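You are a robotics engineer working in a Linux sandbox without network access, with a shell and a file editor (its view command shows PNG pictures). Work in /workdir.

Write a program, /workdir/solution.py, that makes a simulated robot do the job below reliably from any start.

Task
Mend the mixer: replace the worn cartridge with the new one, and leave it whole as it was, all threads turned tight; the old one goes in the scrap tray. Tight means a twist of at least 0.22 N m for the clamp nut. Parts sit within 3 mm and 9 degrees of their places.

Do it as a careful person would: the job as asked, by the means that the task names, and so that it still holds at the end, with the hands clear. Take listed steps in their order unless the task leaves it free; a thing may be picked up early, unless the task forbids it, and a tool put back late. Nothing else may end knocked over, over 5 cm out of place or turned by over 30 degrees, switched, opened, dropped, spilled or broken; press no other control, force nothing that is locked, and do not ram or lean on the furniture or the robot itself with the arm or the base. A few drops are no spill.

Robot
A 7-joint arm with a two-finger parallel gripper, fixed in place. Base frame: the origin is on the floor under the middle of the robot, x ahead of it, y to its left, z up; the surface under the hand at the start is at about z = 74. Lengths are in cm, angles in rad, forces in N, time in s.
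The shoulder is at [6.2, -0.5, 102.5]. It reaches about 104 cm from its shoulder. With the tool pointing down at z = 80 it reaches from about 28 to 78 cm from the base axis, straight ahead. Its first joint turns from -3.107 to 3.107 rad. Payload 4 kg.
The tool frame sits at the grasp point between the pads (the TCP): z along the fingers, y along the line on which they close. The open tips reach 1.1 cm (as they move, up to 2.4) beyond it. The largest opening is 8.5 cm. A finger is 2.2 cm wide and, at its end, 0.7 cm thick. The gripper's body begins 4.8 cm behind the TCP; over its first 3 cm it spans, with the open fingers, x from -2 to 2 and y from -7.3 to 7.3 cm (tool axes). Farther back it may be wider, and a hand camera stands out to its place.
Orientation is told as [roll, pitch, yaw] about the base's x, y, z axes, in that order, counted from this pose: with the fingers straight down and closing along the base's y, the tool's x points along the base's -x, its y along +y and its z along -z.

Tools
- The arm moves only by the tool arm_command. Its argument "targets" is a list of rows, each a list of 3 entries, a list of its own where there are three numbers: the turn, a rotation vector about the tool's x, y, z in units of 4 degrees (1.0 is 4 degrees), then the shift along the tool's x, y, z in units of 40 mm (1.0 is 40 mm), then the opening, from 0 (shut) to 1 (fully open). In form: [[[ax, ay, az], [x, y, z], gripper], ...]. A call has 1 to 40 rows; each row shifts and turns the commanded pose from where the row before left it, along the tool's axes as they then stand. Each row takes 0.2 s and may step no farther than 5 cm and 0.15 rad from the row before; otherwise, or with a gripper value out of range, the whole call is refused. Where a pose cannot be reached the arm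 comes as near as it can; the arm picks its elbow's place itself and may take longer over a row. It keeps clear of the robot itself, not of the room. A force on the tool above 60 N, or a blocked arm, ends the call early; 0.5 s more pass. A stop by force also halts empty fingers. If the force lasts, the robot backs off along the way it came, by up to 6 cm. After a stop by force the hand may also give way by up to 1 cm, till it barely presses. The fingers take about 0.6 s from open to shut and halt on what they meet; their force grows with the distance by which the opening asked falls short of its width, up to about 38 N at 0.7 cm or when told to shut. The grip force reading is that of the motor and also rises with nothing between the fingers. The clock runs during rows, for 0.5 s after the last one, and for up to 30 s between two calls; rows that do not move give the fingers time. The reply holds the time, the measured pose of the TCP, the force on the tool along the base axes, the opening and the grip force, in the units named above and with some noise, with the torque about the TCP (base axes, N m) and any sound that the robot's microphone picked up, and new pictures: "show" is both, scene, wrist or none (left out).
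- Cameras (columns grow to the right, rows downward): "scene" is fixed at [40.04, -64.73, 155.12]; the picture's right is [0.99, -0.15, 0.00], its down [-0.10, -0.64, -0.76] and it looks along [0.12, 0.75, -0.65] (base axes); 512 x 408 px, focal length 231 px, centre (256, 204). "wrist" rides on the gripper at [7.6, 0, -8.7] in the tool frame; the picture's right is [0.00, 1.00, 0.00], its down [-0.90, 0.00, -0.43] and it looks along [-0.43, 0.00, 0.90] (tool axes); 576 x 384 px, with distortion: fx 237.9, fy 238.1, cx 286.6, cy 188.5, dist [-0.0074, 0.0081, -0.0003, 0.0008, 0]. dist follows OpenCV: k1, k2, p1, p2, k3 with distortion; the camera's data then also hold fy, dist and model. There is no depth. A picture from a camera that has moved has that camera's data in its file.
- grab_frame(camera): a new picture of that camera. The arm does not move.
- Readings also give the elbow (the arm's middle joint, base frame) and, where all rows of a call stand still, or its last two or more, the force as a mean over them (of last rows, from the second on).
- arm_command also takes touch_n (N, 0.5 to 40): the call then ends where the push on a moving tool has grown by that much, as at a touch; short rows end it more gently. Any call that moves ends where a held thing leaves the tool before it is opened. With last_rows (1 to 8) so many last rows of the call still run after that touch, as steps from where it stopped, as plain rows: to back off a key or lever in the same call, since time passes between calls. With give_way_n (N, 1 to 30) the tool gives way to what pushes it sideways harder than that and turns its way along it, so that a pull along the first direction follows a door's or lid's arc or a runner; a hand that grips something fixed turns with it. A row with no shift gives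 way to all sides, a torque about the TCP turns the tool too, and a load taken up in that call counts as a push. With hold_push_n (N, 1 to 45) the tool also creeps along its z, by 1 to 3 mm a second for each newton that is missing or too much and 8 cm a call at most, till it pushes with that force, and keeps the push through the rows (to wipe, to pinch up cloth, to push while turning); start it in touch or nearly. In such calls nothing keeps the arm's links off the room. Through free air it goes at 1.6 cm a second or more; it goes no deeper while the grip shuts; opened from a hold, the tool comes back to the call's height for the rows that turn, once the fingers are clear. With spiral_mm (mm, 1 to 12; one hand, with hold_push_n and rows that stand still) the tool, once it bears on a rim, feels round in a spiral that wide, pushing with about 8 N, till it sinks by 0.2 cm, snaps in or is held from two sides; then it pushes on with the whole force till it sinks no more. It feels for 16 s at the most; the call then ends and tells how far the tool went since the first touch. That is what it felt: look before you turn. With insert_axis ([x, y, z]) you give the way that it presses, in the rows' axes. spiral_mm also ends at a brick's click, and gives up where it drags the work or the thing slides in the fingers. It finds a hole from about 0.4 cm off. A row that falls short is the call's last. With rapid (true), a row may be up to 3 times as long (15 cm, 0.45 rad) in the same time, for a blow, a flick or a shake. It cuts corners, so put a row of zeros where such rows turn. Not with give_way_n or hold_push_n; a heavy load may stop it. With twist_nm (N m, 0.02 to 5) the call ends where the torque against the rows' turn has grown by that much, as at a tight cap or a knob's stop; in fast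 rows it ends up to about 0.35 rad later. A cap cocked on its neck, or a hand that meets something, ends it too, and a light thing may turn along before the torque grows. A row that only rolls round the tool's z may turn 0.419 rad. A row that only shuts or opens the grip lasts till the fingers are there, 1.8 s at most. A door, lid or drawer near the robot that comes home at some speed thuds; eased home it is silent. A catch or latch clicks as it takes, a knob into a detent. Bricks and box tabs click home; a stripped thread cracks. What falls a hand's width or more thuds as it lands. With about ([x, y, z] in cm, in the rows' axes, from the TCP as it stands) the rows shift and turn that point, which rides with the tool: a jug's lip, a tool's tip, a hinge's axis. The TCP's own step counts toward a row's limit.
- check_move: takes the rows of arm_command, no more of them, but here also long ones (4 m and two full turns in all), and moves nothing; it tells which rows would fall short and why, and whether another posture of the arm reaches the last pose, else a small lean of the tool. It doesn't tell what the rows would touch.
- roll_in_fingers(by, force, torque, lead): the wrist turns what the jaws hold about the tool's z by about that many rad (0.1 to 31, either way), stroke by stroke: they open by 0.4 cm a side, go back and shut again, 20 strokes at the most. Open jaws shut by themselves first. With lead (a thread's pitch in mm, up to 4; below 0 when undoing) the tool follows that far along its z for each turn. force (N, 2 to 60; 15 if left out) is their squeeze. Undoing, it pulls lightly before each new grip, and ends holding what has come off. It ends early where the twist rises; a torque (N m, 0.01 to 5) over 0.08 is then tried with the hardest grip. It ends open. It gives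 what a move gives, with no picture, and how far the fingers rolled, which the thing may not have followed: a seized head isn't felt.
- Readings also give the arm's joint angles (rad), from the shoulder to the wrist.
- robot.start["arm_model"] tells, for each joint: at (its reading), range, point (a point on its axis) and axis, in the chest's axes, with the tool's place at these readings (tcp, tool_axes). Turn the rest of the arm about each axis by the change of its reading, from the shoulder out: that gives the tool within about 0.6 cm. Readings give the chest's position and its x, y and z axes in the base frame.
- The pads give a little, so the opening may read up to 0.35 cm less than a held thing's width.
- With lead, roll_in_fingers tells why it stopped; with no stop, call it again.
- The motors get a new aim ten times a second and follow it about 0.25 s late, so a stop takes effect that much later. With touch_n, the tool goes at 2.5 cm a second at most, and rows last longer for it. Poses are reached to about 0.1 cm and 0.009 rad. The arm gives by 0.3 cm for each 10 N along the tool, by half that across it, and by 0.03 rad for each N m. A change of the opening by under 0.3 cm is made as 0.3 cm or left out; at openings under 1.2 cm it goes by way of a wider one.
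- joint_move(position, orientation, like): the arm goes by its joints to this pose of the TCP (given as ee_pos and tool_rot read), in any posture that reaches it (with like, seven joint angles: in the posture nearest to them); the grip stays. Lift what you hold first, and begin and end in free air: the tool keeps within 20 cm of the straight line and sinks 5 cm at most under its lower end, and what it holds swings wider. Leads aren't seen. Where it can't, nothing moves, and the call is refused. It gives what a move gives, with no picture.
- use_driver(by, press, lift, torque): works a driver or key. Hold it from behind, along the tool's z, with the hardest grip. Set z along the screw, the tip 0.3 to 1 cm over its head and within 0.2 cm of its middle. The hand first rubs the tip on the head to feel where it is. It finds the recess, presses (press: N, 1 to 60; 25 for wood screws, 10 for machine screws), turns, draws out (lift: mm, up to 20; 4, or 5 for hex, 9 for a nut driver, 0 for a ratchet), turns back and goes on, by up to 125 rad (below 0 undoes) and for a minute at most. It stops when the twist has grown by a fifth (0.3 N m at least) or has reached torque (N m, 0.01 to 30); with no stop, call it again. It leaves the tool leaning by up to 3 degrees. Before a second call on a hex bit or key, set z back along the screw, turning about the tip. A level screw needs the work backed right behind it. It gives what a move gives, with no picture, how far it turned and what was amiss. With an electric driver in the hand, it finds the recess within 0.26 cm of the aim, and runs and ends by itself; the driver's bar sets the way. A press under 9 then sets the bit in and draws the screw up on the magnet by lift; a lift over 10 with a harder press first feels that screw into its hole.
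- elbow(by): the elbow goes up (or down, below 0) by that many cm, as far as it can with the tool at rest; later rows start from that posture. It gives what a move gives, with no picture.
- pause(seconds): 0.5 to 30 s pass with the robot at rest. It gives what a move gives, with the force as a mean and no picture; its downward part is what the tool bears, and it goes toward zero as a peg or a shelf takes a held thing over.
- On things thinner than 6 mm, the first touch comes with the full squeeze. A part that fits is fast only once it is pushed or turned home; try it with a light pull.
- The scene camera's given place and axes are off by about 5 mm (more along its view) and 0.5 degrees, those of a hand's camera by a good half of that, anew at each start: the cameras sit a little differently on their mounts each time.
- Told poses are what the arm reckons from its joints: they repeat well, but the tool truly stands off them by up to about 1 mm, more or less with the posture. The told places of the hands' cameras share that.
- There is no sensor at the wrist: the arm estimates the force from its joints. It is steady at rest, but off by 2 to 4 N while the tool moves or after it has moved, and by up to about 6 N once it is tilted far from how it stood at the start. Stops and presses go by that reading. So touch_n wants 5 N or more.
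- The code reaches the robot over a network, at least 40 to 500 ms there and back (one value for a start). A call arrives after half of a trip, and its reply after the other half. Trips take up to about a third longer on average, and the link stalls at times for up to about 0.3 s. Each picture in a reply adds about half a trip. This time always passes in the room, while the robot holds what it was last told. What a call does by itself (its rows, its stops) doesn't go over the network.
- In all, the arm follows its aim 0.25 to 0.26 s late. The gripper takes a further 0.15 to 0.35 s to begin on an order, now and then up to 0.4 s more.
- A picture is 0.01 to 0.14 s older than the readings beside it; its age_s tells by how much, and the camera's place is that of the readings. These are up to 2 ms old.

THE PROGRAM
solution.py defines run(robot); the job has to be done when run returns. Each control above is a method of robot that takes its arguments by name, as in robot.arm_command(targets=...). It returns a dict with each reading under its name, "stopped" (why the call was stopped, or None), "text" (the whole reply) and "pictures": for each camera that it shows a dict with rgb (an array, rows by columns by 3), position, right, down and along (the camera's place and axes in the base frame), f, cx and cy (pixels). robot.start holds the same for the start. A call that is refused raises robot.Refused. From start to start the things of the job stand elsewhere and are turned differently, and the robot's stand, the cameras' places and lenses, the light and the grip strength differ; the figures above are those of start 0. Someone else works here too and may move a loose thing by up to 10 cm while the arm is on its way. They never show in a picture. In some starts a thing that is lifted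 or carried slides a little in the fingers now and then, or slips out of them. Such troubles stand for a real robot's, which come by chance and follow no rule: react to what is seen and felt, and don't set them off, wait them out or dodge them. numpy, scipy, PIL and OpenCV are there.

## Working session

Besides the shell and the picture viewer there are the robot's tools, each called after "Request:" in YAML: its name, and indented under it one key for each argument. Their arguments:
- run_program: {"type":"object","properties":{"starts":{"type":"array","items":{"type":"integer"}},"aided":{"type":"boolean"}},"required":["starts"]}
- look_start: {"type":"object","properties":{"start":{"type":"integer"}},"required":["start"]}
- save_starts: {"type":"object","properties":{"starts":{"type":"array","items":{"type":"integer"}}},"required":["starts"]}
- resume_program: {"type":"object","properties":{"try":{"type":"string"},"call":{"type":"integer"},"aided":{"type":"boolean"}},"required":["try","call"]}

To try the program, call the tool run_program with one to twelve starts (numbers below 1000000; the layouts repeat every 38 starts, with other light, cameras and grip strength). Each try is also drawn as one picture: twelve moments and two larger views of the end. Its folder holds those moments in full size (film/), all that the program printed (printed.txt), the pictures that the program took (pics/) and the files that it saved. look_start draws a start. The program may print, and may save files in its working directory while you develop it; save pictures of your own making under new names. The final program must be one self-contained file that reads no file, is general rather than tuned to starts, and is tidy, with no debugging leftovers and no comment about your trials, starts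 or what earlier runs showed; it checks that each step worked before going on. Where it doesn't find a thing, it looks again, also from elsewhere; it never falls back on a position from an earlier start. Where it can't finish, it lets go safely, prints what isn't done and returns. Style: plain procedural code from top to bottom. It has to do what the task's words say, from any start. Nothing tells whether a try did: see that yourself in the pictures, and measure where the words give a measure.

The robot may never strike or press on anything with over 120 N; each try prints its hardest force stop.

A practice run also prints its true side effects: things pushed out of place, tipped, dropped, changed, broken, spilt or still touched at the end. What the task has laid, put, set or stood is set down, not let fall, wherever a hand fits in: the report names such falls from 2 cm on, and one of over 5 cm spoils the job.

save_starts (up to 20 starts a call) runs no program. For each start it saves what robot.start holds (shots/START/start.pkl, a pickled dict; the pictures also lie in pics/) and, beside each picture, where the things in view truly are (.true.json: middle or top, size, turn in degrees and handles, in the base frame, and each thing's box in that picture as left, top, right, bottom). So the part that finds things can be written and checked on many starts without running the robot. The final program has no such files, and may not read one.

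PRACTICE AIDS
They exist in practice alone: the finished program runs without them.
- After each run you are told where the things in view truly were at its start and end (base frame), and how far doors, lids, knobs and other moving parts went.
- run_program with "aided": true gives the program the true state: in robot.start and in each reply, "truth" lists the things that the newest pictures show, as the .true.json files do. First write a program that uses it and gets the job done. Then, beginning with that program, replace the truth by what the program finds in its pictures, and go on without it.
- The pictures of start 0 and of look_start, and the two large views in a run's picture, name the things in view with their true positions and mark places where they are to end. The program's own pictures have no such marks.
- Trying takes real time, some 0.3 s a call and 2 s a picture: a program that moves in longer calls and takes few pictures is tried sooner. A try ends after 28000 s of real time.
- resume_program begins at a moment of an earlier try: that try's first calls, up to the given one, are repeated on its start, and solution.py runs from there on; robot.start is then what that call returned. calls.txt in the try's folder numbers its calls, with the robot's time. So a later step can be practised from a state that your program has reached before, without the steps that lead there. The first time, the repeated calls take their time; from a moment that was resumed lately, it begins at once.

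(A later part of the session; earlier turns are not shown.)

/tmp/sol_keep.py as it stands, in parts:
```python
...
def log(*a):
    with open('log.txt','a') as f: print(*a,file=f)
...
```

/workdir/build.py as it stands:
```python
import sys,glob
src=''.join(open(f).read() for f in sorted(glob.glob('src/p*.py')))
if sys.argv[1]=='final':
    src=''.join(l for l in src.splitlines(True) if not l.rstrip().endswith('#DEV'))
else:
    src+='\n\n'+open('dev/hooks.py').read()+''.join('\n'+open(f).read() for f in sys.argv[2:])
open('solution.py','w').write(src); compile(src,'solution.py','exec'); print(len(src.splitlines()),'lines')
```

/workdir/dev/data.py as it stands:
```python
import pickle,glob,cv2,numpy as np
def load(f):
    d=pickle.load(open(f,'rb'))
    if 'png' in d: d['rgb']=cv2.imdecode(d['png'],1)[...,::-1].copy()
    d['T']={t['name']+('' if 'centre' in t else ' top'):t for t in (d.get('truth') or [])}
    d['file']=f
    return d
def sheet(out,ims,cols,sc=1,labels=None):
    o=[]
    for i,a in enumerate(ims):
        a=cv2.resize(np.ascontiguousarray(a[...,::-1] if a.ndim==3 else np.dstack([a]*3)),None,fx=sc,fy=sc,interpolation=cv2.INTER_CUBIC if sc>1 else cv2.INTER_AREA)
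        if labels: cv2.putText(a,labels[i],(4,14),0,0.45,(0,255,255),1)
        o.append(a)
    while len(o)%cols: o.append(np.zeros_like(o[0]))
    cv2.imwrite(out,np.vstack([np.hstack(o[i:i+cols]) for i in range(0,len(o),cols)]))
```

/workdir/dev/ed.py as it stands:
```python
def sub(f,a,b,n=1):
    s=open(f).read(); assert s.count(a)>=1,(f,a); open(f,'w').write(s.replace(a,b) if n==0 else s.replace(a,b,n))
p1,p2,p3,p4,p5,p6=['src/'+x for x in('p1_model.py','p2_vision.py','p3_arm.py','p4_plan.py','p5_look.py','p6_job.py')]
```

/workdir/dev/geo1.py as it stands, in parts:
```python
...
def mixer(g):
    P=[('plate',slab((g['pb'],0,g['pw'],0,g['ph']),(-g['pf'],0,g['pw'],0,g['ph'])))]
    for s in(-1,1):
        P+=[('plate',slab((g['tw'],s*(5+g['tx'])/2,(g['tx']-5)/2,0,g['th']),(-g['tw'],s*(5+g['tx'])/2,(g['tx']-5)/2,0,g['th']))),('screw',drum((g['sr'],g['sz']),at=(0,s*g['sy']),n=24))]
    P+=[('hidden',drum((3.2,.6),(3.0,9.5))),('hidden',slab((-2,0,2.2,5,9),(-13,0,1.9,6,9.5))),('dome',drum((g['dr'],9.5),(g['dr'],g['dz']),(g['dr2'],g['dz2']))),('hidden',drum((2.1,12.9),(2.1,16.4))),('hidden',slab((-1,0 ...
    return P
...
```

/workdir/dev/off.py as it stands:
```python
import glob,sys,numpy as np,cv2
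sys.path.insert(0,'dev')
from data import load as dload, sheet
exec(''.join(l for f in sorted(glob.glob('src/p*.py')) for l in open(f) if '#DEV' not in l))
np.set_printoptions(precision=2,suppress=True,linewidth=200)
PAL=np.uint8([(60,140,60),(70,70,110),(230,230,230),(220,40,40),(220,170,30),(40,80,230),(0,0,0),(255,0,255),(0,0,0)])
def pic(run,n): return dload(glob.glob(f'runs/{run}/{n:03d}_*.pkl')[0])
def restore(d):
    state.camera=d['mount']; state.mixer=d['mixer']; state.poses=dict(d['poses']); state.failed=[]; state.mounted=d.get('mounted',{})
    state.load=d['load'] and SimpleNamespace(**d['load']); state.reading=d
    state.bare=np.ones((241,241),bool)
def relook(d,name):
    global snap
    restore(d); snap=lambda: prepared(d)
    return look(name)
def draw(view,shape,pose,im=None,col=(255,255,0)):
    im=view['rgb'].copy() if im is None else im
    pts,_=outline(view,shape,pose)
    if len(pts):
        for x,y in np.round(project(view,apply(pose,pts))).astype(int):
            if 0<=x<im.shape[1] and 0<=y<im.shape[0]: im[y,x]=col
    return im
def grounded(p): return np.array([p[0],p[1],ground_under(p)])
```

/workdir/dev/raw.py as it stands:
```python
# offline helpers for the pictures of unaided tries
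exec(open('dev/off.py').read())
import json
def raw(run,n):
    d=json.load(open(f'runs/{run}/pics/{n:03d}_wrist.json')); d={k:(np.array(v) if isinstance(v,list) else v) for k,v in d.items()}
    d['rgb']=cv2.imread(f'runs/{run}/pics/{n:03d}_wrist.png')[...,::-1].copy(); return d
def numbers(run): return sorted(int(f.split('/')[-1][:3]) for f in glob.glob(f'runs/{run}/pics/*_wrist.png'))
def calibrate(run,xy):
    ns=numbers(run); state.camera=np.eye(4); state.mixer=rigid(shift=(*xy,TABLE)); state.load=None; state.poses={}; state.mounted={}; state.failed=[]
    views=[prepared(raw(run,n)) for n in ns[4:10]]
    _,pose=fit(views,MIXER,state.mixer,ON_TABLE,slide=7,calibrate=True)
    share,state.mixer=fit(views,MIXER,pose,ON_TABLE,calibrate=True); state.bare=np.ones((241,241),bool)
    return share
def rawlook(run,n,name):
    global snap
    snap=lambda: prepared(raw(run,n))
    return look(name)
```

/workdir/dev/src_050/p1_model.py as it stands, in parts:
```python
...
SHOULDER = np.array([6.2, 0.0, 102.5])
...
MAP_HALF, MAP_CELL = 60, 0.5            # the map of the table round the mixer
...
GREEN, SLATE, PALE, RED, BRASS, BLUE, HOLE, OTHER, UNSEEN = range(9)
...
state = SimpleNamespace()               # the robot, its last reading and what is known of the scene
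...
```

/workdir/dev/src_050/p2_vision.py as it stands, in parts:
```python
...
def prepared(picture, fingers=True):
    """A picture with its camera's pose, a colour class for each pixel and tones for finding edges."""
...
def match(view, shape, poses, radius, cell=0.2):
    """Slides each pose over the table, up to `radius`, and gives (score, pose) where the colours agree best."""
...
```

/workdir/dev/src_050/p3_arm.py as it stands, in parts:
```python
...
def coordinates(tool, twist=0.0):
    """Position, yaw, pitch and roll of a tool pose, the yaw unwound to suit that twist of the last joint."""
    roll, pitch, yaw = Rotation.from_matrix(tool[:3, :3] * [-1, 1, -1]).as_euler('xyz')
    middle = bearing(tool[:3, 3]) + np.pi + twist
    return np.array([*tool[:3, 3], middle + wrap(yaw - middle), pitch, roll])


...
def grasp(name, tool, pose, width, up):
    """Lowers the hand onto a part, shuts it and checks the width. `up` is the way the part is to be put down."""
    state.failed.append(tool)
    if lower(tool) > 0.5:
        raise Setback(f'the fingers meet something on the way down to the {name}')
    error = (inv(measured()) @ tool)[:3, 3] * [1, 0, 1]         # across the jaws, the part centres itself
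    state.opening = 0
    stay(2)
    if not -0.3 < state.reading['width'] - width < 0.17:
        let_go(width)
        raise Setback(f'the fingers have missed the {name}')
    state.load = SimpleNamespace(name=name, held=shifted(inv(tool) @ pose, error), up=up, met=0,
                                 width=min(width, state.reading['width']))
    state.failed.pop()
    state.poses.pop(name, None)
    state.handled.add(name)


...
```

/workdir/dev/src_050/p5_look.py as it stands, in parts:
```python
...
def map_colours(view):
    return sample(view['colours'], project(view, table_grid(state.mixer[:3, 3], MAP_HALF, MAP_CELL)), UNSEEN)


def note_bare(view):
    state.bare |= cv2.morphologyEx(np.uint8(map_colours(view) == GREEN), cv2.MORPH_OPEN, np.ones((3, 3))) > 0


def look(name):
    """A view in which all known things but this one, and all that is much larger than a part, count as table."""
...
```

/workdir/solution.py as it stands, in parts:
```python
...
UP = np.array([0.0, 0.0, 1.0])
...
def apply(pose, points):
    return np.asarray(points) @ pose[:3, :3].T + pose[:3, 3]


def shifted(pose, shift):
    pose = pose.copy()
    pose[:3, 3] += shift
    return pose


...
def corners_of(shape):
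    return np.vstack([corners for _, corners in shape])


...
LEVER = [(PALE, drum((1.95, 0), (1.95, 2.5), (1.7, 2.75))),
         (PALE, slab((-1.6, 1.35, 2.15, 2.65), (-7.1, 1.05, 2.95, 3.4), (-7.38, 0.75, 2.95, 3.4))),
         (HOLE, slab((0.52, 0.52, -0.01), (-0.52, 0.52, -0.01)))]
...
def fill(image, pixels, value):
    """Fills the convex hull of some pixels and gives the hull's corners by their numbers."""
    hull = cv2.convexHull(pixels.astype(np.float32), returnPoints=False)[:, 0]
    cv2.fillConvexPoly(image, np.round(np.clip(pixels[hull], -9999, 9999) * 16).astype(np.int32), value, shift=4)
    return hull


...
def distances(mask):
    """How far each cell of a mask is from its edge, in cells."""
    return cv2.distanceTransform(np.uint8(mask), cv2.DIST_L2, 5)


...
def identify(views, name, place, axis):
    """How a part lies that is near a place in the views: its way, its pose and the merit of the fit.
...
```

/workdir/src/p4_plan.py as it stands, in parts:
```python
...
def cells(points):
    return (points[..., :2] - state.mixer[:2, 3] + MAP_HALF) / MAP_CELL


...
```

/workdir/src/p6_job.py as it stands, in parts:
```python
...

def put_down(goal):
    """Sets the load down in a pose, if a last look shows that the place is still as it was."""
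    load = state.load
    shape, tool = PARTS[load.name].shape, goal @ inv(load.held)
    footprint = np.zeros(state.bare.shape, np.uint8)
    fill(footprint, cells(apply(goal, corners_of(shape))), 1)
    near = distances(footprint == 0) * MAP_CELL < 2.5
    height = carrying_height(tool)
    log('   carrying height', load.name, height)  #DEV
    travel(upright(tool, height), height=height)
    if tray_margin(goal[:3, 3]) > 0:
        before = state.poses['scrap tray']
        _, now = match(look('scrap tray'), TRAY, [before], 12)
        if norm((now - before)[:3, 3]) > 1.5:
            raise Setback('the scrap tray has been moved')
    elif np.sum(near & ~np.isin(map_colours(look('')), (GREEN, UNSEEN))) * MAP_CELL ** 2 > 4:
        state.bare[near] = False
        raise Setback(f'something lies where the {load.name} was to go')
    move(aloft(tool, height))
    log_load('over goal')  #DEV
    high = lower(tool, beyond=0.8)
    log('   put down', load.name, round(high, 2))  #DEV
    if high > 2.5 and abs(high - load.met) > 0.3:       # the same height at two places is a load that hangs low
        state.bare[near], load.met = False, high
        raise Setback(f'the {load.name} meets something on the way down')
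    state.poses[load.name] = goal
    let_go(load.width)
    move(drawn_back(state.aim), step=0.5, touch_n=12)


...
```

```bash
cd /workdir && cat > dev/rawsheet.py <<'E'
import sys,glob,cv2,numpy as np
fs=[]
for a in sys.argv[1:]:
    run,lo,hi=a.split(':')
    fs+=[f for f in sorted(glob.glob(f'runs/{run}/pics/*_wrist.png')) if int(lo)<=int(f.split('/')[-1][:3])<=int(hi)]
ims=[]
for f in fs:
    im=cv2.resize(cv2.imread(f),None,fx=0.5,fy=0.5,interpolation=cv2.INTER_AREA)
    cv2.putText(im,f.split('/')[1][9:]+' '+f.split('/')[-1][:3],(3,14),0,0.5,(0,255,255),1); ims.append(im)
while len(ims)%5: ims.append(ims[0]*0)
cv2.imwrite('/tmp/a.png',np.vstack([np.hstack(ims[i:i+5]) for i in range(0,len(ims),5)]))
E
python dev/rawsheet.py 050_start8009:251:268 051_start8018:246:262 051_start8021:298:315
```

```text
(no output)
```

View /tmp/a.png

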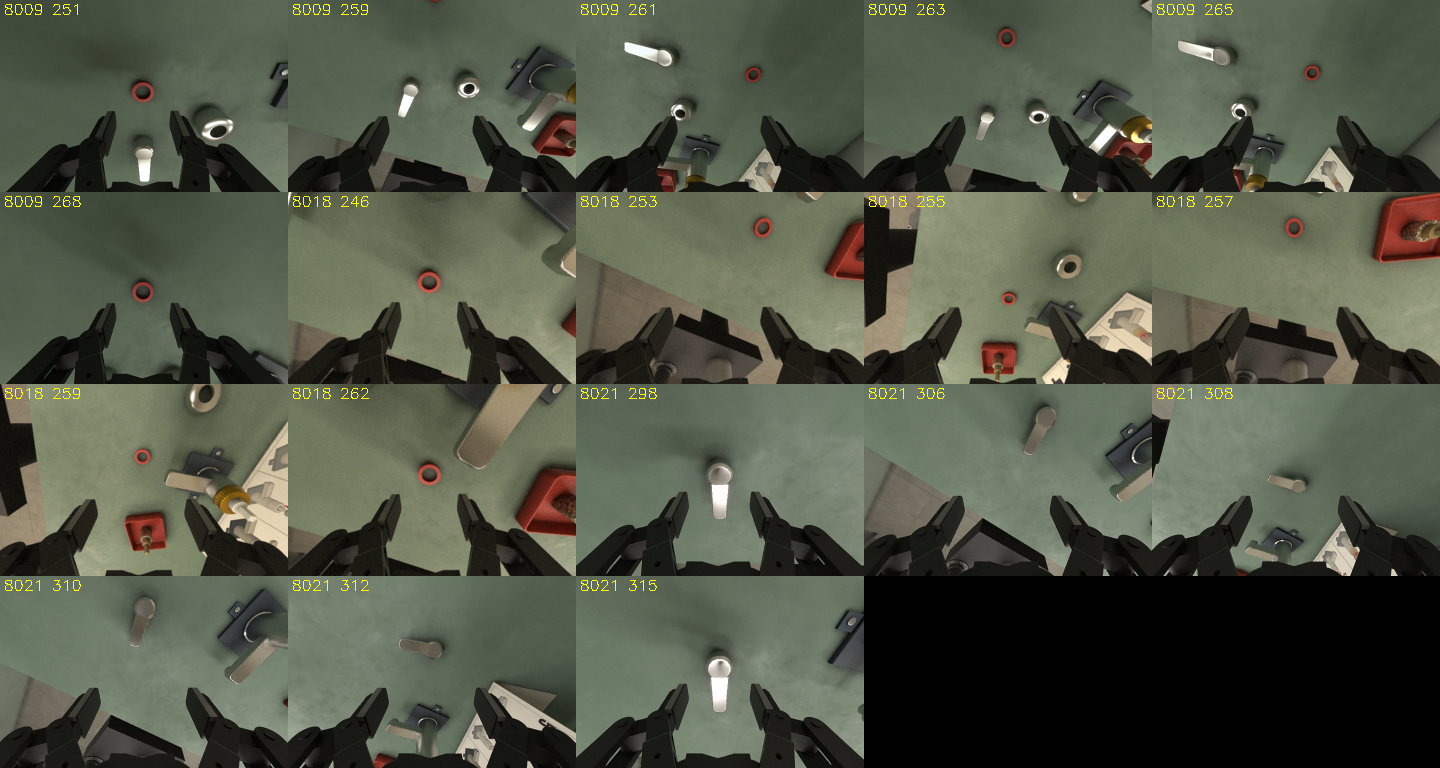

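```bash
cd /workdir && python - <<'E'
exec(open('dev/ed.py').read())
sub(p3,"""up=up, met=0,
                                 width=min(width, state.reading['width']))""","""up=up, met=0, blot=False,
                                 width=min(width, state.reading['width']))""")
sub(p6,'''def put_down(goal):''','''def occupied(area):
    """Looks whether something lies on an area of the map.

    A blot that stays in the picture from one place to the next is the load, which has slid in the fingers.
    """
    view = look('')
    blot = cv2.dilate(np.uint8(~np.isin(view['colours'], (GREEN, UNSEEN))), np.ones((9, 9))) > 0
    view['colours'][state.load.blot], state.load.blot = GREEN, blot
    return np.sum(area & ~np.isin(map_colours(view), (GREEN, UNSEEN))) * MAP_CELL ** 2 > 4


def put_down(goal):''')
sub(p6,"""    elif np.sum(near & ~np.isin(map_colours(look('')), (GREEN, UNSEEN))) * MAP_CELL ** 2 > 4:""","""    elif occupied(near):""")
E
python - <<'E'
import glob,re,numpy as np,collections
D=collections.defaultdict(list); F=collections.defaultdict(list)
for f in glob.glob('/workdir/runs/0[34]*/log.txt'):
    if f.split('/')[3][:3]<'034': continue
    for l in open(f):
        m=re.match(r'SIGHT (.*) merit (\S+) up \[(.*?)\] \[(.*?)\]( err \[(.*?)\].*tilt (\S+))?',l)
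        if not m: continue
        e=np.linalg.norm([*map(float,m[6].split())][:2]) if m[5] else 99
        if e<1: D[m[1],m[7] if m[7]=='None' else round(int(m[7])/15)*15].append(float(m[2]))
        else: F[m[1]].append(float(m[2]))
for k in sorted(D,key=str): print(k,len(D[k]),np.sort(D[k])[:8],np.median(D[k]))
for k in F: print('false',k,len(F[k]),np.sort(F[k])[::-1][:10])
E
```

```text
('clamp nut', 0) 141 [0.7  0.72 0.75 0.78 0.83 0.84 0.85 0.86] 0.92
('clamp nut', 150) 9 [0.31 0.32 0.34 0.34 0.34 0.36 0.36 0.37] 0.34
('clamp nut', 180) 5 [0.81 0.83 0.84 0.85 0.87] 0.84
('clamp nut', 90) 6 [0.75 0.78 0.81 0.83 0.85 0.91] 0.8200000000000001
('lever', 0) 149 [0.47 0.49 0.5  0.51 0.54 0.61 0.61 0.63] 0.76
('lever', 15) 1 [0.69] 0.69
('lever', 180) 28 [0.54 0.58 0.65 0.69 0.69 0.71 0.74 0.75] 0.79
('lever', 30) 4 [0.36 0.46 0.49 0.49] 0.475
('lever', 90) 34 [0.29 0.32 0.35 0.39 0.39 0.4  0.4  0.4 ] 0.425
('limit ring', 0) 151 [0.76 0.76 0.78 0.78 0.82 0.86 0.88 0.88] 0.92
('limit ring', 15) 10 [0.57 0.57 0.6  0.61 0.63 0.63 0.64 0.64] 0.63
('limit ring', 180) 6 [0.9  0.91 0.92 0.93 0.94 0.94] 0.925
('new cartridge', 0) 161 [0.6  0.61 0.62 0.69 0.7  0.71 0.73 0.73] 0.81
('new cartridge', 15) 10 [0.26 0.26 0.26 0.26 0.26 0.27 0.27 0.28] 0.265
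('new cartridge', 90) 3 [0.68 0.69 0.7 ] 0.69
('scrap tray', 0) 167 [0.47 0.48 0.5  0.51 0.53 0.54 0.54 0.54] 0.64
('trim dome', 0) 132 [0.75 0.75 0.76 0.76 0.76 0.76 0.76 0.77] 0.83
('trim dome', 15) 3 [0.6  0.66 0.7 ] 0.66
('trim dome', 180) 8 [0.63 0.64 0.65 0.75 0.79 0.81 0.81 0.83] 0.77
('trim dome', 75) 1 [0.5] 0.5
('trim dome', 90) 38 [0.22 0.25 0.26 0.27 0.27 0.27 0.28 0.28] 0.51
('worn cartridge', 0) 56 [0.73 0.75 0.75 0.76 0.78 0.78 0.79 0.8 ] 0.81
('worn cartridge', 105) 2 [0.59 0.66] 0.625
('worn cartridge', 15) 2 [0.57 0.57] 0.57
('worn cartridge', 75) 1 [0.67] 0.67
('worn cartridge', 90) 56 [0.44 0.46 0.48 0.49 0.5  0.51 0.51 0.51] 0.72
false trim dome 226 [0.86 0.82 0.79 0.75 0.68 0.32 0.3  0.26 0.26 0.25]
false clamp nut 20 [0.93 0.93 0.91 0.9  0.88 0.85 0.82 0.37 0.08 0.06]
false worn cartridge 38 [0.86 0.83 0.79 0.79 0.77 0.55 0.52 0.51 0.51 0.5 ]
false new cartridge 16 [0.84 0.83 0.83 0.81 0.72 0.71 0.   0.   0.   0.  ]
false lever 202 [0.36 0.35 0.34 0.33 0.33 0.33 0.33 0.33 0.33 0.33]
false limit ring 14 [0.97 0.96 0.94 0.39 0.   0.   0.   0.   0.   0.  ]
false scrap tray 1 [0.71]
```

```bash
cd /workdir && cat > /tmp/t.py <<'E'
exec(open('dev/raw.py').read())
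tiles=[]
for run,xy in (('051_start8023',(62.5,19)),('051_start8015',(72.5,-1)),('050_start8001',(62.5,-4))):
    print(calibrate(run,xy),state.mixer[:3,3])
    state.bare=np.zeros((241,241),bool)
    for n in numbers(run)[1:]: note_bare(prepared(raw(run,n)))
    im=np.uint8(np.dstack([state.bare*255]*3)); 
    c=tuple(np.round(cells(SHOULDER)).astype(int).tolist())
    for r in (40,78): cv2.circle(im,c,r*2,(0,0,255))
    tiles.append(cv2.resize(im,None,fx=2,fy=2,interpolation=cv2.INTER_NEAREST)[::-1])
cv2.imwrite('/tmp/a.png',np.hstack(tiles))
E
python /tmp/t.py
```

```text
0.6670891 [62.51 19.06 74.  ]
0.6666064 [72.48 -0.94 74.  ]
0.21633996 [62.35 -4.31 74.  ]
```

View /tmp/a.png

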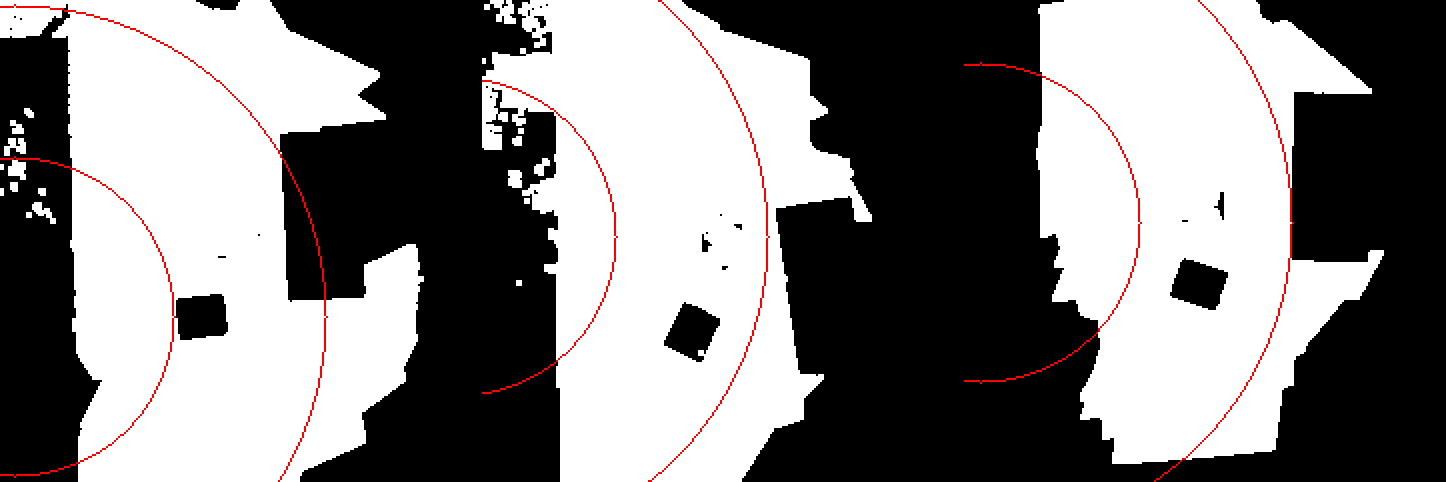

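```bash
cd /workdir && python build.py final && awk 'length>120' solution.py && cat > /tmp/t.py <<'E'
exec(open('dev/raw.py').read())
run='051_start8023'
calibrate(run,(62.5,19))
state.mounted=dict.fromkeys(['trim dome','limit ring','clamp nut','new cartridge'],0)
views=[rawlook(run,n,'lever') for n in (309,311)]
s=identify(views,'lever',np.array([63,50,74.]),np.zeros(2))
CAM=np.eye(4); a=np.arctan2(.43,.903); CAM[:3]=np.column_stack([[0,1,0],[-np.cos(a),0,-np.sin(a)],[-np.sin(a),0,np.cos(a)],[7.6,0,-8.7]])
v=prepared(raw(run,407)); tool=shifted(v['pose']@inv(CAM),-7*UP)
state.load=SimpleNamespace(name='lever',held=inv(tool)@s.pose,blot=False)
for n in (413,416,418,420,422,425,427,429,431):
    snap=lambda: prepared(raw(run,n)); t=snap()['pose']@inv(CAM); measured=lambda: t
    fp=np.zeros(state.bare.shape,np.uint8); fill(fp,cells(apply(t@state.load.held,corners_of(LEVER))),1)
    print(n,occupied(distances(fp==0)*MAP_CELL<2.5))
E
python /tmp/t.py && cp -r src dev/src_052
```

```text
1251 lines
413 True
416 False
418 False
420 False
422 False
425 False
427 False
429 False
431 False
```

Request:
run_program:
  starts: [8023,8024,8025,8026,8027,8028,8029,8030,8031,8032,8033,8034]

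```text
start 8023: the program ran to its end; ended at 1021 s after 401 calls; force stops 0; side effects: none; picture: runs/052_start8023/film.png
truly, at the start (base frame, cm): new cartridge middle [64.3, 2.6, 77.9], turned 164.0 degrees; mixer lever middle [59.7, 19.0, 88.6], turned -90.0 degrees; trim dome middle [62.5, 19.0, 85.2], turned -90.0 degrees; scrap tray top [52.6, 0.2, 74.4], turned 97.0 degrees
truly, at the end (base frame, cm): mixer lever middle [59.8, 19.1, 88.6], turned -90.0 degrees; trim dome middle [62.5, 19.0, 85.2], turned -92.0 degrees; worn cartridge middle [52.8, 0.3, 78.3], turned -90.0 degrees; scrap tray top [52.6, 0.2, 74.4], turned 97.0 degrees; scrap tray middle [52.6, 0.2, 75.5], turned 97.0 degrees; mixer leaflet middle [82.7, 25.5, 87.3], turned -87.0 degrees
Setback: the limit ring has slipped.
Setback: the lever has slipped.
Setback: the lever has slipped.
The mixer is mended.

start 8024: the program ran to its end; ended at 754 s after 266 calls; force stops 0; side effects: none; picture: runs/052_start8024/film.png
truly, at the start (base frame, cm): new cartridge middle [61.7, -12.8, 77.9], turned 143.0 degrees; mixer lever middle [59.7, 4.0, 88.6], turned -90.0 degrees; trim dome middle [62.5, 4.0, 85.2], turned -90.0 degrees; scrap tray top [60.5, -26.0, 74.4], turned -90.0 degrees
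truly, at the end (base frame, cm): mixer lever middle [59.8, 4.1, 88.6], turned -90.0 degrees; trim dome middle [62.5, 4.0, 85.2], turned -91.0 degrees; worn cartridge middle [60.5, -26.1, 78.3], turned -120.0 degrees; scrap tray top [60.5, -26.0, 74.4], turned -90.0 degrees; scrap tray middle [60.5, -26.0, 75.5], turned -90.0 degrees
The mixer is mended.

start 8025: the program ran to its end; ended at 766 s after 268 calls; force stops 0; side effects: none; picture: runs/052_start8025/film.png
truly, at the start (base frame, cm): new cartridge middle [59.0, -4.3, 77.9], turned -112.0 degrees; mixer lever middle [69.7, 4.0, 88.6], turned -90.0 degrees; trim dome middle [72.5, 4.0, 85.2], turned -90.0 degrees; scrap tray top [70.5, -26.0, 74.4], turned -90.0 degrees
truly, at the end (base frame, cm): mixer lever middle [69.8, 4.0, 88.6], turned -90.0 degrees; trim dome middle [72.5, 4.0, 85.2], turned -90.0 degrees; worn cartridge middle [70.5, -26.0, 78.3], turned -120.0 degrees; scrap tray top [70.5, -26.0, 74.4], turned -90.0 degrees
The mixer is mended.

start 8026: the program ran to its end; ended at 836 s after 284 calls; force stops 0; side effects: none; picture: runs/052_start8026/film.png
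truly, at the start (base frame, cm): new cartridge middle [75.5, 2.5, 77.9], turned 91.0 degrees; mixer lever middle [69.7, 19.0, 88.6], turned -90.0 degrees; trim dome middle [72.5, 19.0, 85.2], turned -90.0 degrees; scrap tray top [61.3, 8.5, 74.4], turned -162.0 degrees; scrap tray middle [61.3, 8.5, 75.5], turned -162.0 degrees
truly, at the end (base frame, cm): mixer lever middle [69.8, 19.1, 88.6], turned -90.0 degrees; trim dome middle [72.5, 19.0, 85.2], turned -90.0 degrees; worn cartridge middle [61.4, 8.6, 78.3], turned -30.0 degrees; scrap tray top [61.3, 8.5, 74.4], turned -162.0 degrees; scrap tray middle [61.3, 8.5, 75.5], turned -162.0 degrees
Setback: the worn cartridge has not come off.
The mixer is mended.

start 8027: the program ran to its end; ended at 826 s after 281 calls; force stops 0; side effects: none; picture: runs/052_start8027/film.png
truly, at the start (base frame, cm): new cartridge middle [67.9, -10.4, 77.9], turned 145.0 degrees; mixer lever middle [59.7, 4.0, 88.6], turned -90.0 degrees; trim dome middle [62.5, 4.0, 85.2], turned -90.0 degrees; scrap tray top [60.5, -26.0, 74.4], turned -90.0 degrees
truly, at the end (base frame, cm): mixer lever middle [59.8, 4.1, 88.6], turned -90.0 degrees; trim dome middle [62.5, 4.0, 85.2], turned -91.0 degrees; worn cartridge middle [60.5, -26.1, 78.3], turned -120.0 degrees; scrap tray top [60.5, -26.0, 74.4], turned -90.0 degrees; scrap tray middle [60.5, -26.0, 75.5], turned -90.0 degrees
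Setback: the clamp nut has slipped.
The mixer is mended.

start 8028: the program ran to its end; ended at 768 s after 265 calls; force stops 0; side effects: none; picture: runs/052_start8028/film.png
truly, at the start (base frame, cm): new cartridge middle [73.4, 13.8, 77.9], turned 169.0 degrees; mixer lever middle [69.7, 4.0, 88.6], turned -90.0 degrees; trim dome middle [72.5, 4.0, 85.2], turned -90.0 degrees; scrap tray top [61.6, -15.8, 74.4], turned 9.0 degrees
truly, at the end (base frame, cm): mixer lever middle [69.8, 4.0, 88.6], turned -90.0 degrees; trim dome middle [72.5, 4.0, 85.2], turned -90.0 degrees; worn cartridge middle [61.9, -16.0, 78.3], turned -120.0 degrees; scrap tray top [61.6, -15.8, 74.4], turned 9.0 degrees; scrap tray middle [61.6, -15.8, 75.5], turned 9.0 degrees
The mixer is mended.

start 8029: the program ran to its end; ended at 773 s after 285 calls; force stops 0; side effects: none; picture: runs/052_start8029/film.png
truly, at the start (base frame, cm): new cartridge middle [46.0, 1.2, 77.9], turned -50.0 degrees; mixer lever middle [59.7, 14.0, 88.6], turned -90.0 degrees; trim dome middle [62.5, 14.0, 85.2], turned -90.0 degrees; scrap tray top [69.4, 2.8, 74.4], turned 111.0 degrees; scrap tray middle [69.4, 2.8, 75.5], turned 111.0 degrees
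truly, at the end (base frame, cm): mixer lever middle [59.8, 14.0, 88.6], turned -90.0 degrees; trim dome middle [62.5, 14.0, 85.2], turned -91.0 degrees; worn cartridge middle [69.5, 2.7, 78.3], turned -90.0 degrees; scrap tray top [69.4, 2.8, 74.4], turned 111.0 degrees; scrap tray middle [69.4, 2.8, 75.5], turned 111.0 degrees
Setback: the fingers have missed the clamp nut.
The mixer is mended.

start 8030: the program ran to its end; ended at 843 s after 300 calls; force stops 0; side effects: none; picture: runs/052_start8030/film.png
truly, at the start (base frame, cm): new cartridge middle [63.3, -12.3, 77.9], turned 132.0 degrees; mixer lever middle [69.7, -1.0, 88.6], turned -90.0 degrees; trim dome middle [72.5, -1.0, 85.2], turned -90.0 degrees; scrap tray top [70.5, -31.0, 74.4], turned -90.0 degrees
truly, at the end (base frame, cm): mixer lever middle [69.8, -1.0, 88.6], turned -90.0 degrees; trim dome middle [72.5, -1.0, 85.2], turned -121.0 degrees; worn cartridge middle [68.5, -31.3, 78.3], turned -120.0 degrees; scrap tray top [70.5, -31.0, 74.4], turned -90.0 degrees
Setback: the fingers have missed the clamp nut.
Setback: the trim dome has slipped.
The mixer is mended.

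start 8031: the program ran to its end; ended at 773 s after 269 calls; force stops 0; side effects: none; picture: runs/052_start8031/film.png
truly, at the start (base frame, cm): new cartridge middle [53.4, -7.4, 77.9], turned -58.0 degrees; mixer lever middle [59.7, -1.0, 88.6], turned -90.0 degrees; trim dome middle [62.5, -1.0, 85.2], turned -90.0 degrees; scrap tray top [64.9, -20.3, 74.4], turned 128.0 degrees
truly, at the end (base frame, cm): mixer lever middle [59.8, -1.0, 88.6], turned -90.0 degrees; trim dome middle [62.5, -1.0, 85.2], turned -91.0 degrees; worn cartridge middle [65.1, -20.3, 78.3], turned -90.0 degrees; scrap tray top [64.9, -20.3, 74.4], turned 128.0 degrees; scrap tray middle [64.9, -20.3, 75.5], turned 128.0 degrees
The mixer is mended.

start 8032: the program ran to its end; ended at 738 s after 266 calls; force stops 0; side effects: none; picture: runs/052_start8032/film.png
truly, at the start (base frame, cm): new cartridge middle [65.9, -7.9, 77.9], turned -32.0 degrees; mixer lever middle [59.7, 4.0, 88.6], turned -90.0 degrees; trim dome middle [62.5, 4.0, 85.2], turned -90.0 degrees; scrap tray top [60.5, -26.0, 74.4], turned -90.0 degrees
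truly, at the end (base frame, cm): mixer lever middle [59.8, 4.0, 88.6], turned -90.0 degrees; trim dome middle [62.5, 4.0, 85.2], turned -90.0 degrees; worn cartridge middle [60.6, -26.1, 78.3], turned -120.0 degrees; scrap tray top [60.5, -26.0, 74.4], turned -90.0 degrees; scrap tray middle [60.5, -26.0, 75.5], turned -90.0 degrees
The mixer is mended.

start 8033: the program ran to its end; ended at 836 s after 266 calls; force stops 0; side effects: none; picture: runs/052_start8033/film.png
truly, at the start (base frame, cm): new cartridge middle [70.7, -18.8, 77.9], turned 83.0 degrees; mixer lever middle [64.7, 4.0, 88.6], turned -90.0 degrees; trim dome middle [67.5, 4.0, 85.2], turned -90.0 degrees; scrap tray top [55.8, -11.1, 74.4], turned 37.0 degrees
truly, at the end (base frame, cm): mixer lever middle [64.8, 4.0, 88.6], turned -90.0 degrees; trim dome middle [67.5, 4.0, 85.2], turned -85.0 degrees; worn cartridge middle [56.1, -11.1, 78.3], turned -120.0 degrees; scrap tray top [55.8, -11.1, 74.4], turned 37.0 degrees; scrap tray middle [55.8, -11.1, 75.5], turned 37.0 degrees
The mixer is mended.

start 8034: the program ran to its end; ended at 1051 s after 415 calls; force stops 0; side effects: none; picture: runs/052_start8034/film.png
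truly, at the start (base frame, cm): new cartridge middle [53.5, 13.3, 77.9], turned 97.0 degrees; mixer lever middle [64.7, 19.0, 88.6], turned -90.0 degrees; trim dome middle [67.5, 19.0, 85.2], turned -90.0 degrees; scrap tray top [65.5, -11.0, 74.4], turned -90.0 degrees
truly, at the end (base frame, cm): mixer lever middle [64.8, 19.1, 88.6], turned -90.0 degrees; trim dome middle [67.5, 19.0, 85.2], turned -90.0 degrees; worn cartridge middle [65.7, -10.9, 78.3], turned -90.0 degrees; scrap tray top [65.5, -11.0, 74.4], turned -90.0 degrees; scrap tray middle [65.5, -11.0, 75.5], turned -90.0 degrees
Setback: the lever has slipped.
Setback: the clamp nut is no longer where it was.
The mixer is mended.
```

```bash
cd /workdir && cat > /tmp/t.py <<'E'
exec(open('dev/raw.py').read())
run='052_start8030'
CAM=np.eye(4); a=np.arctan2(.43,.903); CAM[:3]=np.column_stack([[0,1,0],[-np.cos(a),0,-np.sin(a)],[-np.sin(a),0,np.cos(a)],[7.6,0,-8.7]])
for n in numbers(run)[14:]:
    t=prepared(raw(run,n))['pose']@inv(CAM); c=coordinates(t); print(n,c[:3],np.degrees(c[3:]).round())
E
python /tmp/t.py | tail -22; tail -62 runs/052_start8030/calls.txt | head -30;  python dev/rawsheet.py 052_start8030:270:320
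```

```text
188 [ 63.5  -12.34  88.89] [132.  -0.   0.]
209 [44.24 -8.51 93.51] [168.   0.  -0.]
211 [ 51.69 -10.2   93.55] [82. -0. -0.]
214 [ 51.78 -10.    83.43] [180.   0.   0.]
221 [44.27 -8.33 93.53] [168.   0.  -0.]
224 [ 51.64 -10.18  93.47] [82. -0.  0.]
226 [ 36.42 -11.82  93.48] [159.   0.  -0.]
228 [ 43.42 -14.79  93.49] [73.  0.  0.]
231 [ 43.53 -14.62  83.46] [180.  -0.   0.]
256 [44.16  6.65 93.59] [190.  -0.  -0.]
258 [51.59  7.96 93.6 ] [276.  -0.  -0.]
261 [51.73  7.95 83.55] [180.  -0.   0.]
279 [56.25 12.3  93.61] [194.   0.  -0.]
282 [63.51 14.05 93.53] [280.  -0.  -0.]
285 [63.69 14.07 83.49] [180.  -0.  -0.]
297 [ 56.33  -0.69 108.07] [179.  12.   0.]
300 [55.76 11.9  93.49] [193.  -0.   0.]
302 [62.95 13.61 93.58] [279.   0.  -0.]
305 [63.01 13.1  83.49] [180.  -0.   0.]
323 [50.72 22.54 93.52] [207.  -0.   0.]
325 [57.23 26.   93.46] [293.  -0.   0.]
328 [57.87 26.01 83.89] [181.   0.  -0.]
239 706.1 s grab_frame
240 709.0 s arm_command
241 709.1 s grab_frame
242 712.9 s arm_command
243 717.5 s arm_command
244 717.6 s grab_frame
245 719.5 s arm_command
246 723.3 s arm_command
247 725.4 s arm_command
248 727.9 s arm_command
249 729.0 s arm_command
250 732.8 s pause
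251 734.6 s arm_command
252 736.0 s arm_command
253 740.6 s arm_command
254 742.2 s arm_command
255 744.6 s arm_command
256 744.8 s grab_frame
257 746.9 s arm_command
258 747.0 s grab_frame
259 749.9 s arm_command
260 750.0 s grab_frame
261 753.8 s arm_command
262 758.4 s arm_command
263 758.5 s grab_frame
264 760.5 s arm_command
265 764.3 s arm_command
266 766.4 s arm_command
267 768.8 s arm_command
268 770.6 s arm_command
```

View /tmp/a.png

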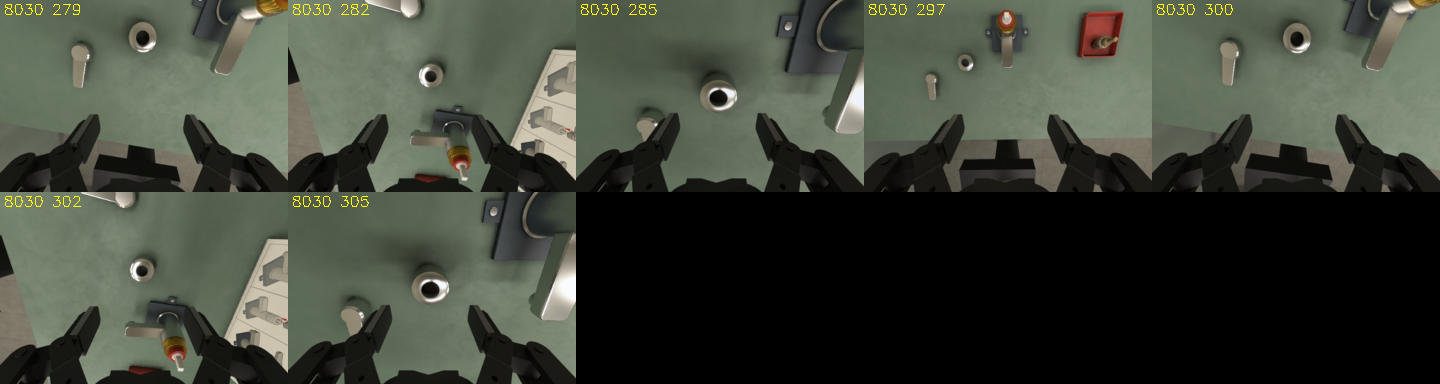

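View /workdir/dev/round_parts.png

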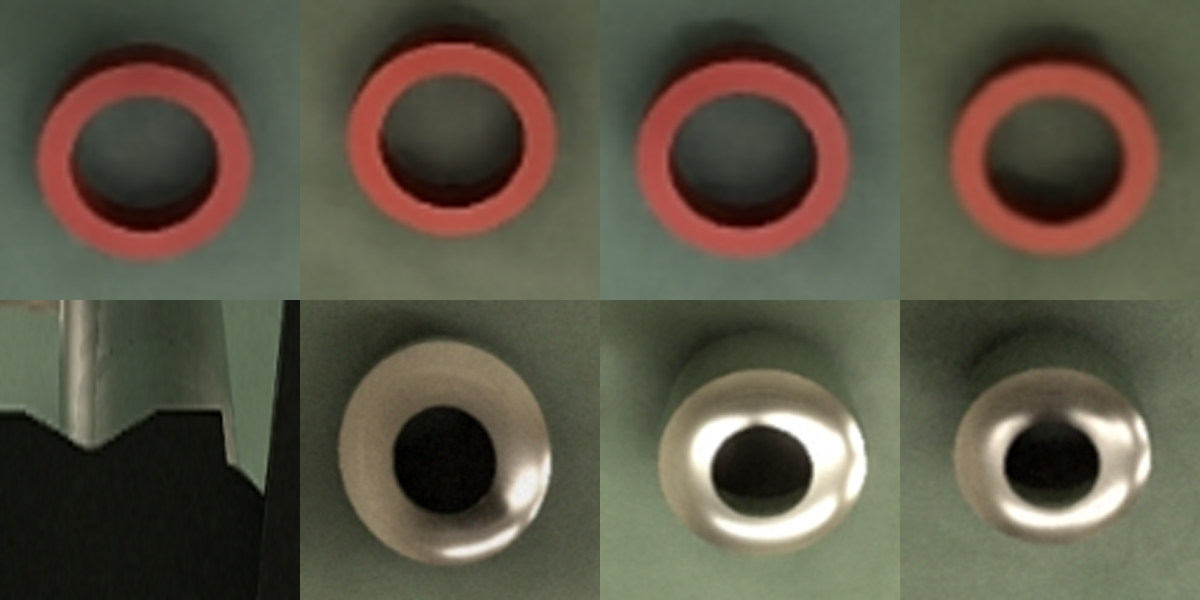

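```bash
cd /workdir && cat > /tmp/t.py <<'E'
exec(open('dev/raw.py').read())
CAM=np.eye(4); a=np.arctan2(.43,.903); CAM[:3]=np.column_stack([[0,1,0],[-np.cos(a),0,-np.sin(a)],[-np.sin(a),0,np.cos(a)],[7.6,0,-8.7]])
for run in sorted(r[5:] for r in glob.glob('runs/05[012]_*')):
    ns=numbers(run); out=[]
    for k,n in enumerate(ns[1:-1],1):
        if n-ns[k-1]>=5 and ns[k+1]-n>=5:
            d=json.load(open(f'runs/{run}/pics/{n:03d}_wrist.json')); P=np.eye(4); P[:3]=np.column_stack([d[x] for x in('right','down','along','position')])
            c=coordinates(P@inv(CAM)); out.append(int(round(np.degrees(c[3]))))
    print(run,out)
E
python /tmp/t.py
```

```text
050_start8000 [90, 90, 90, 90, 120]
050_start8001 [180, 180, 180, 180, 150, 180, 210]
050_start8002 [180, 180, 180, 180, 180]
050_start8003 [180, 180, 180, 181, 210]
050_start8004 [180, 180, 180, 180, 150]
050_start8005 [135, 135, 135, 136, 106]
050_start8006 [180, 180, 180, 180, 180, 150]
050_start8007 [180, 180, 180, 180, 150, 182, 180]
050_start8008 [180, 180, 180, 181, 150]
050_start8009 [180, 180, 180, 180, 150, 210]
050_start8010 [180, 180, 180, 180, 120]
050_start8011 [180, 180, 180, 180, 150]
051_start8012 [180, 180, 180, 180, 150]
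051_start8013 [180, 180, 180, 180, 180, 180]
051_start8014 [180, 180, 180, 181, 150]
051_start8015 [180, 180, 180, 210, 180, 180, 150, 240]
051_start8016 [180, 180, 180, 180, 180]
051_start8017 [180, 180, 180, 180, 150]
051_start8018 [180, 180, 180, 181, 150]
051_start8019 [180, 180, 180, 180, 150]
051_start8020 [180, 180, 180, 180, 150, 37, 270]
051_start8021 [180, 180, 180, 180, 150]
051_start8022 [180, 180, 180, 180, 120]
051_start8023 [180, 180, 180, 180, 180]
052_start8023 [180, 180, 180, 180, 180, 270, 274, 208]
052_start8024 [180, 180, 180, 180, 150]
052_start8025 [180, 180, 180, 180, 150]
052_start8026 [180, 180, 180, 181, 240]
052_start8027 [180, 180, 180, 180, 150]
052_start8028 [180, 180, 180, 181, 150]
052_start8029 [180, 180, 180, 180, 180]
052_start8030 [180, 180, 180, 181, 150]
052_start8031 [180, 180, 180, 180, 180]
052_start8032 [180, 180, 180, 180, 150]
052_start8033 [180, 180, 180, 180, 150]
052_start8034 [180, 180, 180, 180, 180, 180]
```

```bash
cd /workdir && nproc && cat > /tmp/t.py <<'E'
exec(open('dev/off.py').read())
import re,pickle
cases=[]
for run in sorted(r[5:] for r in glob.glob('runs/0[234]*') if r[5:8]>='021'):
    try: L=open(f'runs/{run}/log.txt').read().split('\n')
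    except OSError: continue
    pics=[]; seen=set()
    for l in L:
        if m:=re.match(r'\s+\. picture (\d+) look_from-inspect',l): pics.append(int(m[1]))
        if (m:=re.match(r'SIGHT (lever|trim dome) merit (\S+) up \[(.*?)\] \[(.*?)\]( err \[(.*?)\].*tilt (\d+))?',l)):
            place=np.array([*map(float,m[4].split()),74]); err=norm([*map(float,m[6].split())][:2]) if m[5] else 99
            key=(m[1],)+tuple(np.round(place[:2]/3))
            if key not in seen and ((err<2.5 and float(m[2])<0.62) or (err>=2.5 and float(m[2])>0.17)) and glob.glob(f'runs/{run}/{pics[-1]:03d}_*.pkl'):
                seen.add(key); cases.append(dict(run=run,ns=pics[-2:],name=m[1],place=place,tilt=m[7],true=err<2.5,err=err,merit=float(m[2])))
pickle.dump(cases,open('/tmp/cases.pkl','wb'))
for n in('lever','trim dome'):
    print(n,'true',sorted((c['merit'],c['tilt']) for c in cases if c['name']==n and c['true']))
    print(n,'false',sorted(((c['merit']) for c in cases if c['name']==n and not c['true']),reverse=True))
E
python /tmp/t.py; python dev/rawsheet.py 052_start8034:44:130
```

```text
2
lever true [(0.29, '90'), (0.3, '90'), (0.32, '90'), (0.35, '90'), (0.35, '90'), (0.36, '28'), (0.41, '28'), (0.41, '90'), (0.41, '90'), (0.42, '28'), (0.42, '89'), (0.43, '90'), (0.44, '0'), (0.44, '89'), (0.44, '90'), (0.45, '90'), (0.46, '28'), (0.46, '90'), (0.48, '28'), (0.48, '90'), (0.48, '90'), (0.48, '90'), (0.48, '90'), (0.49, '175'), (0.49, '28'), (0.49, '28'), (0.5, '0'), (0.5, '90'), (0.51, '0'), (0.51, '90'), (0.51, '90'), (0.53, '90'), (0.54, '0'), (0.54, '175'), (0.55, '90'), (0.55, '90'), (0.56, '90'), (0.57, '90'), (0.6, '90'), (0.61, '90')]
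lever false [0.82, 0.64, 0.36, 0.36, 0.35, 0.33, 0.32, 0.32, 0.32, 0.31, 0.31, 0.31, 0.29, 0.28, 0.28, 0.28, 0.27, 0.27, 0.27, 0.26, 0.25, 0.25, 0.25, 0.24, 0.23, 0.23, 0.23, 0.22, 0.22, 0.22, 0.21, 0.21, 0.21, 0.2, 0.2, 0.2, 0.2, 0.19, 0.19, 0.19, 0.19, 0.19, 0.18, 0.18, 0.18, 0.18, 0.18, 0.18, 0.18]
trim dome true [(0.06, '180'), (0.18, '0'), (0.21, '0'), (0.22, '90'), (0.25, '90'), (0.26, '0'), (0.26, '0'), (0.26, '90'), (0.28, '90'), (0.28, '90'), (0.29, '90'), (0.32, '90'), (0.44, '90'), (0.46, '90'), (0.5, '80'), (0.5, '90'), (0.52, '90'), (0.53, '90'), (0.53, '90'), (0.54, '90'), (0.54, '90'), (0.55, '90'), (0.56, '90'), (0.58, '90'), (0.58, '90'), (0.59, '0'), (0.6, '0'), (0.6, '17')]
trim dome false [0.86, 0.86, 0.85, 0.82, 0.79, 0.75, 0.68, 0.32, 0.3, 0.3, 0.26, 0.25, 0.25, 0.24, 0.24, 0.24, 0.23, 0.22, 0.22, 0.21, 0.21, 0.21, 0.21, 0.21, 0.2, 0.19, 0.19, 0.19, 0.18]
```

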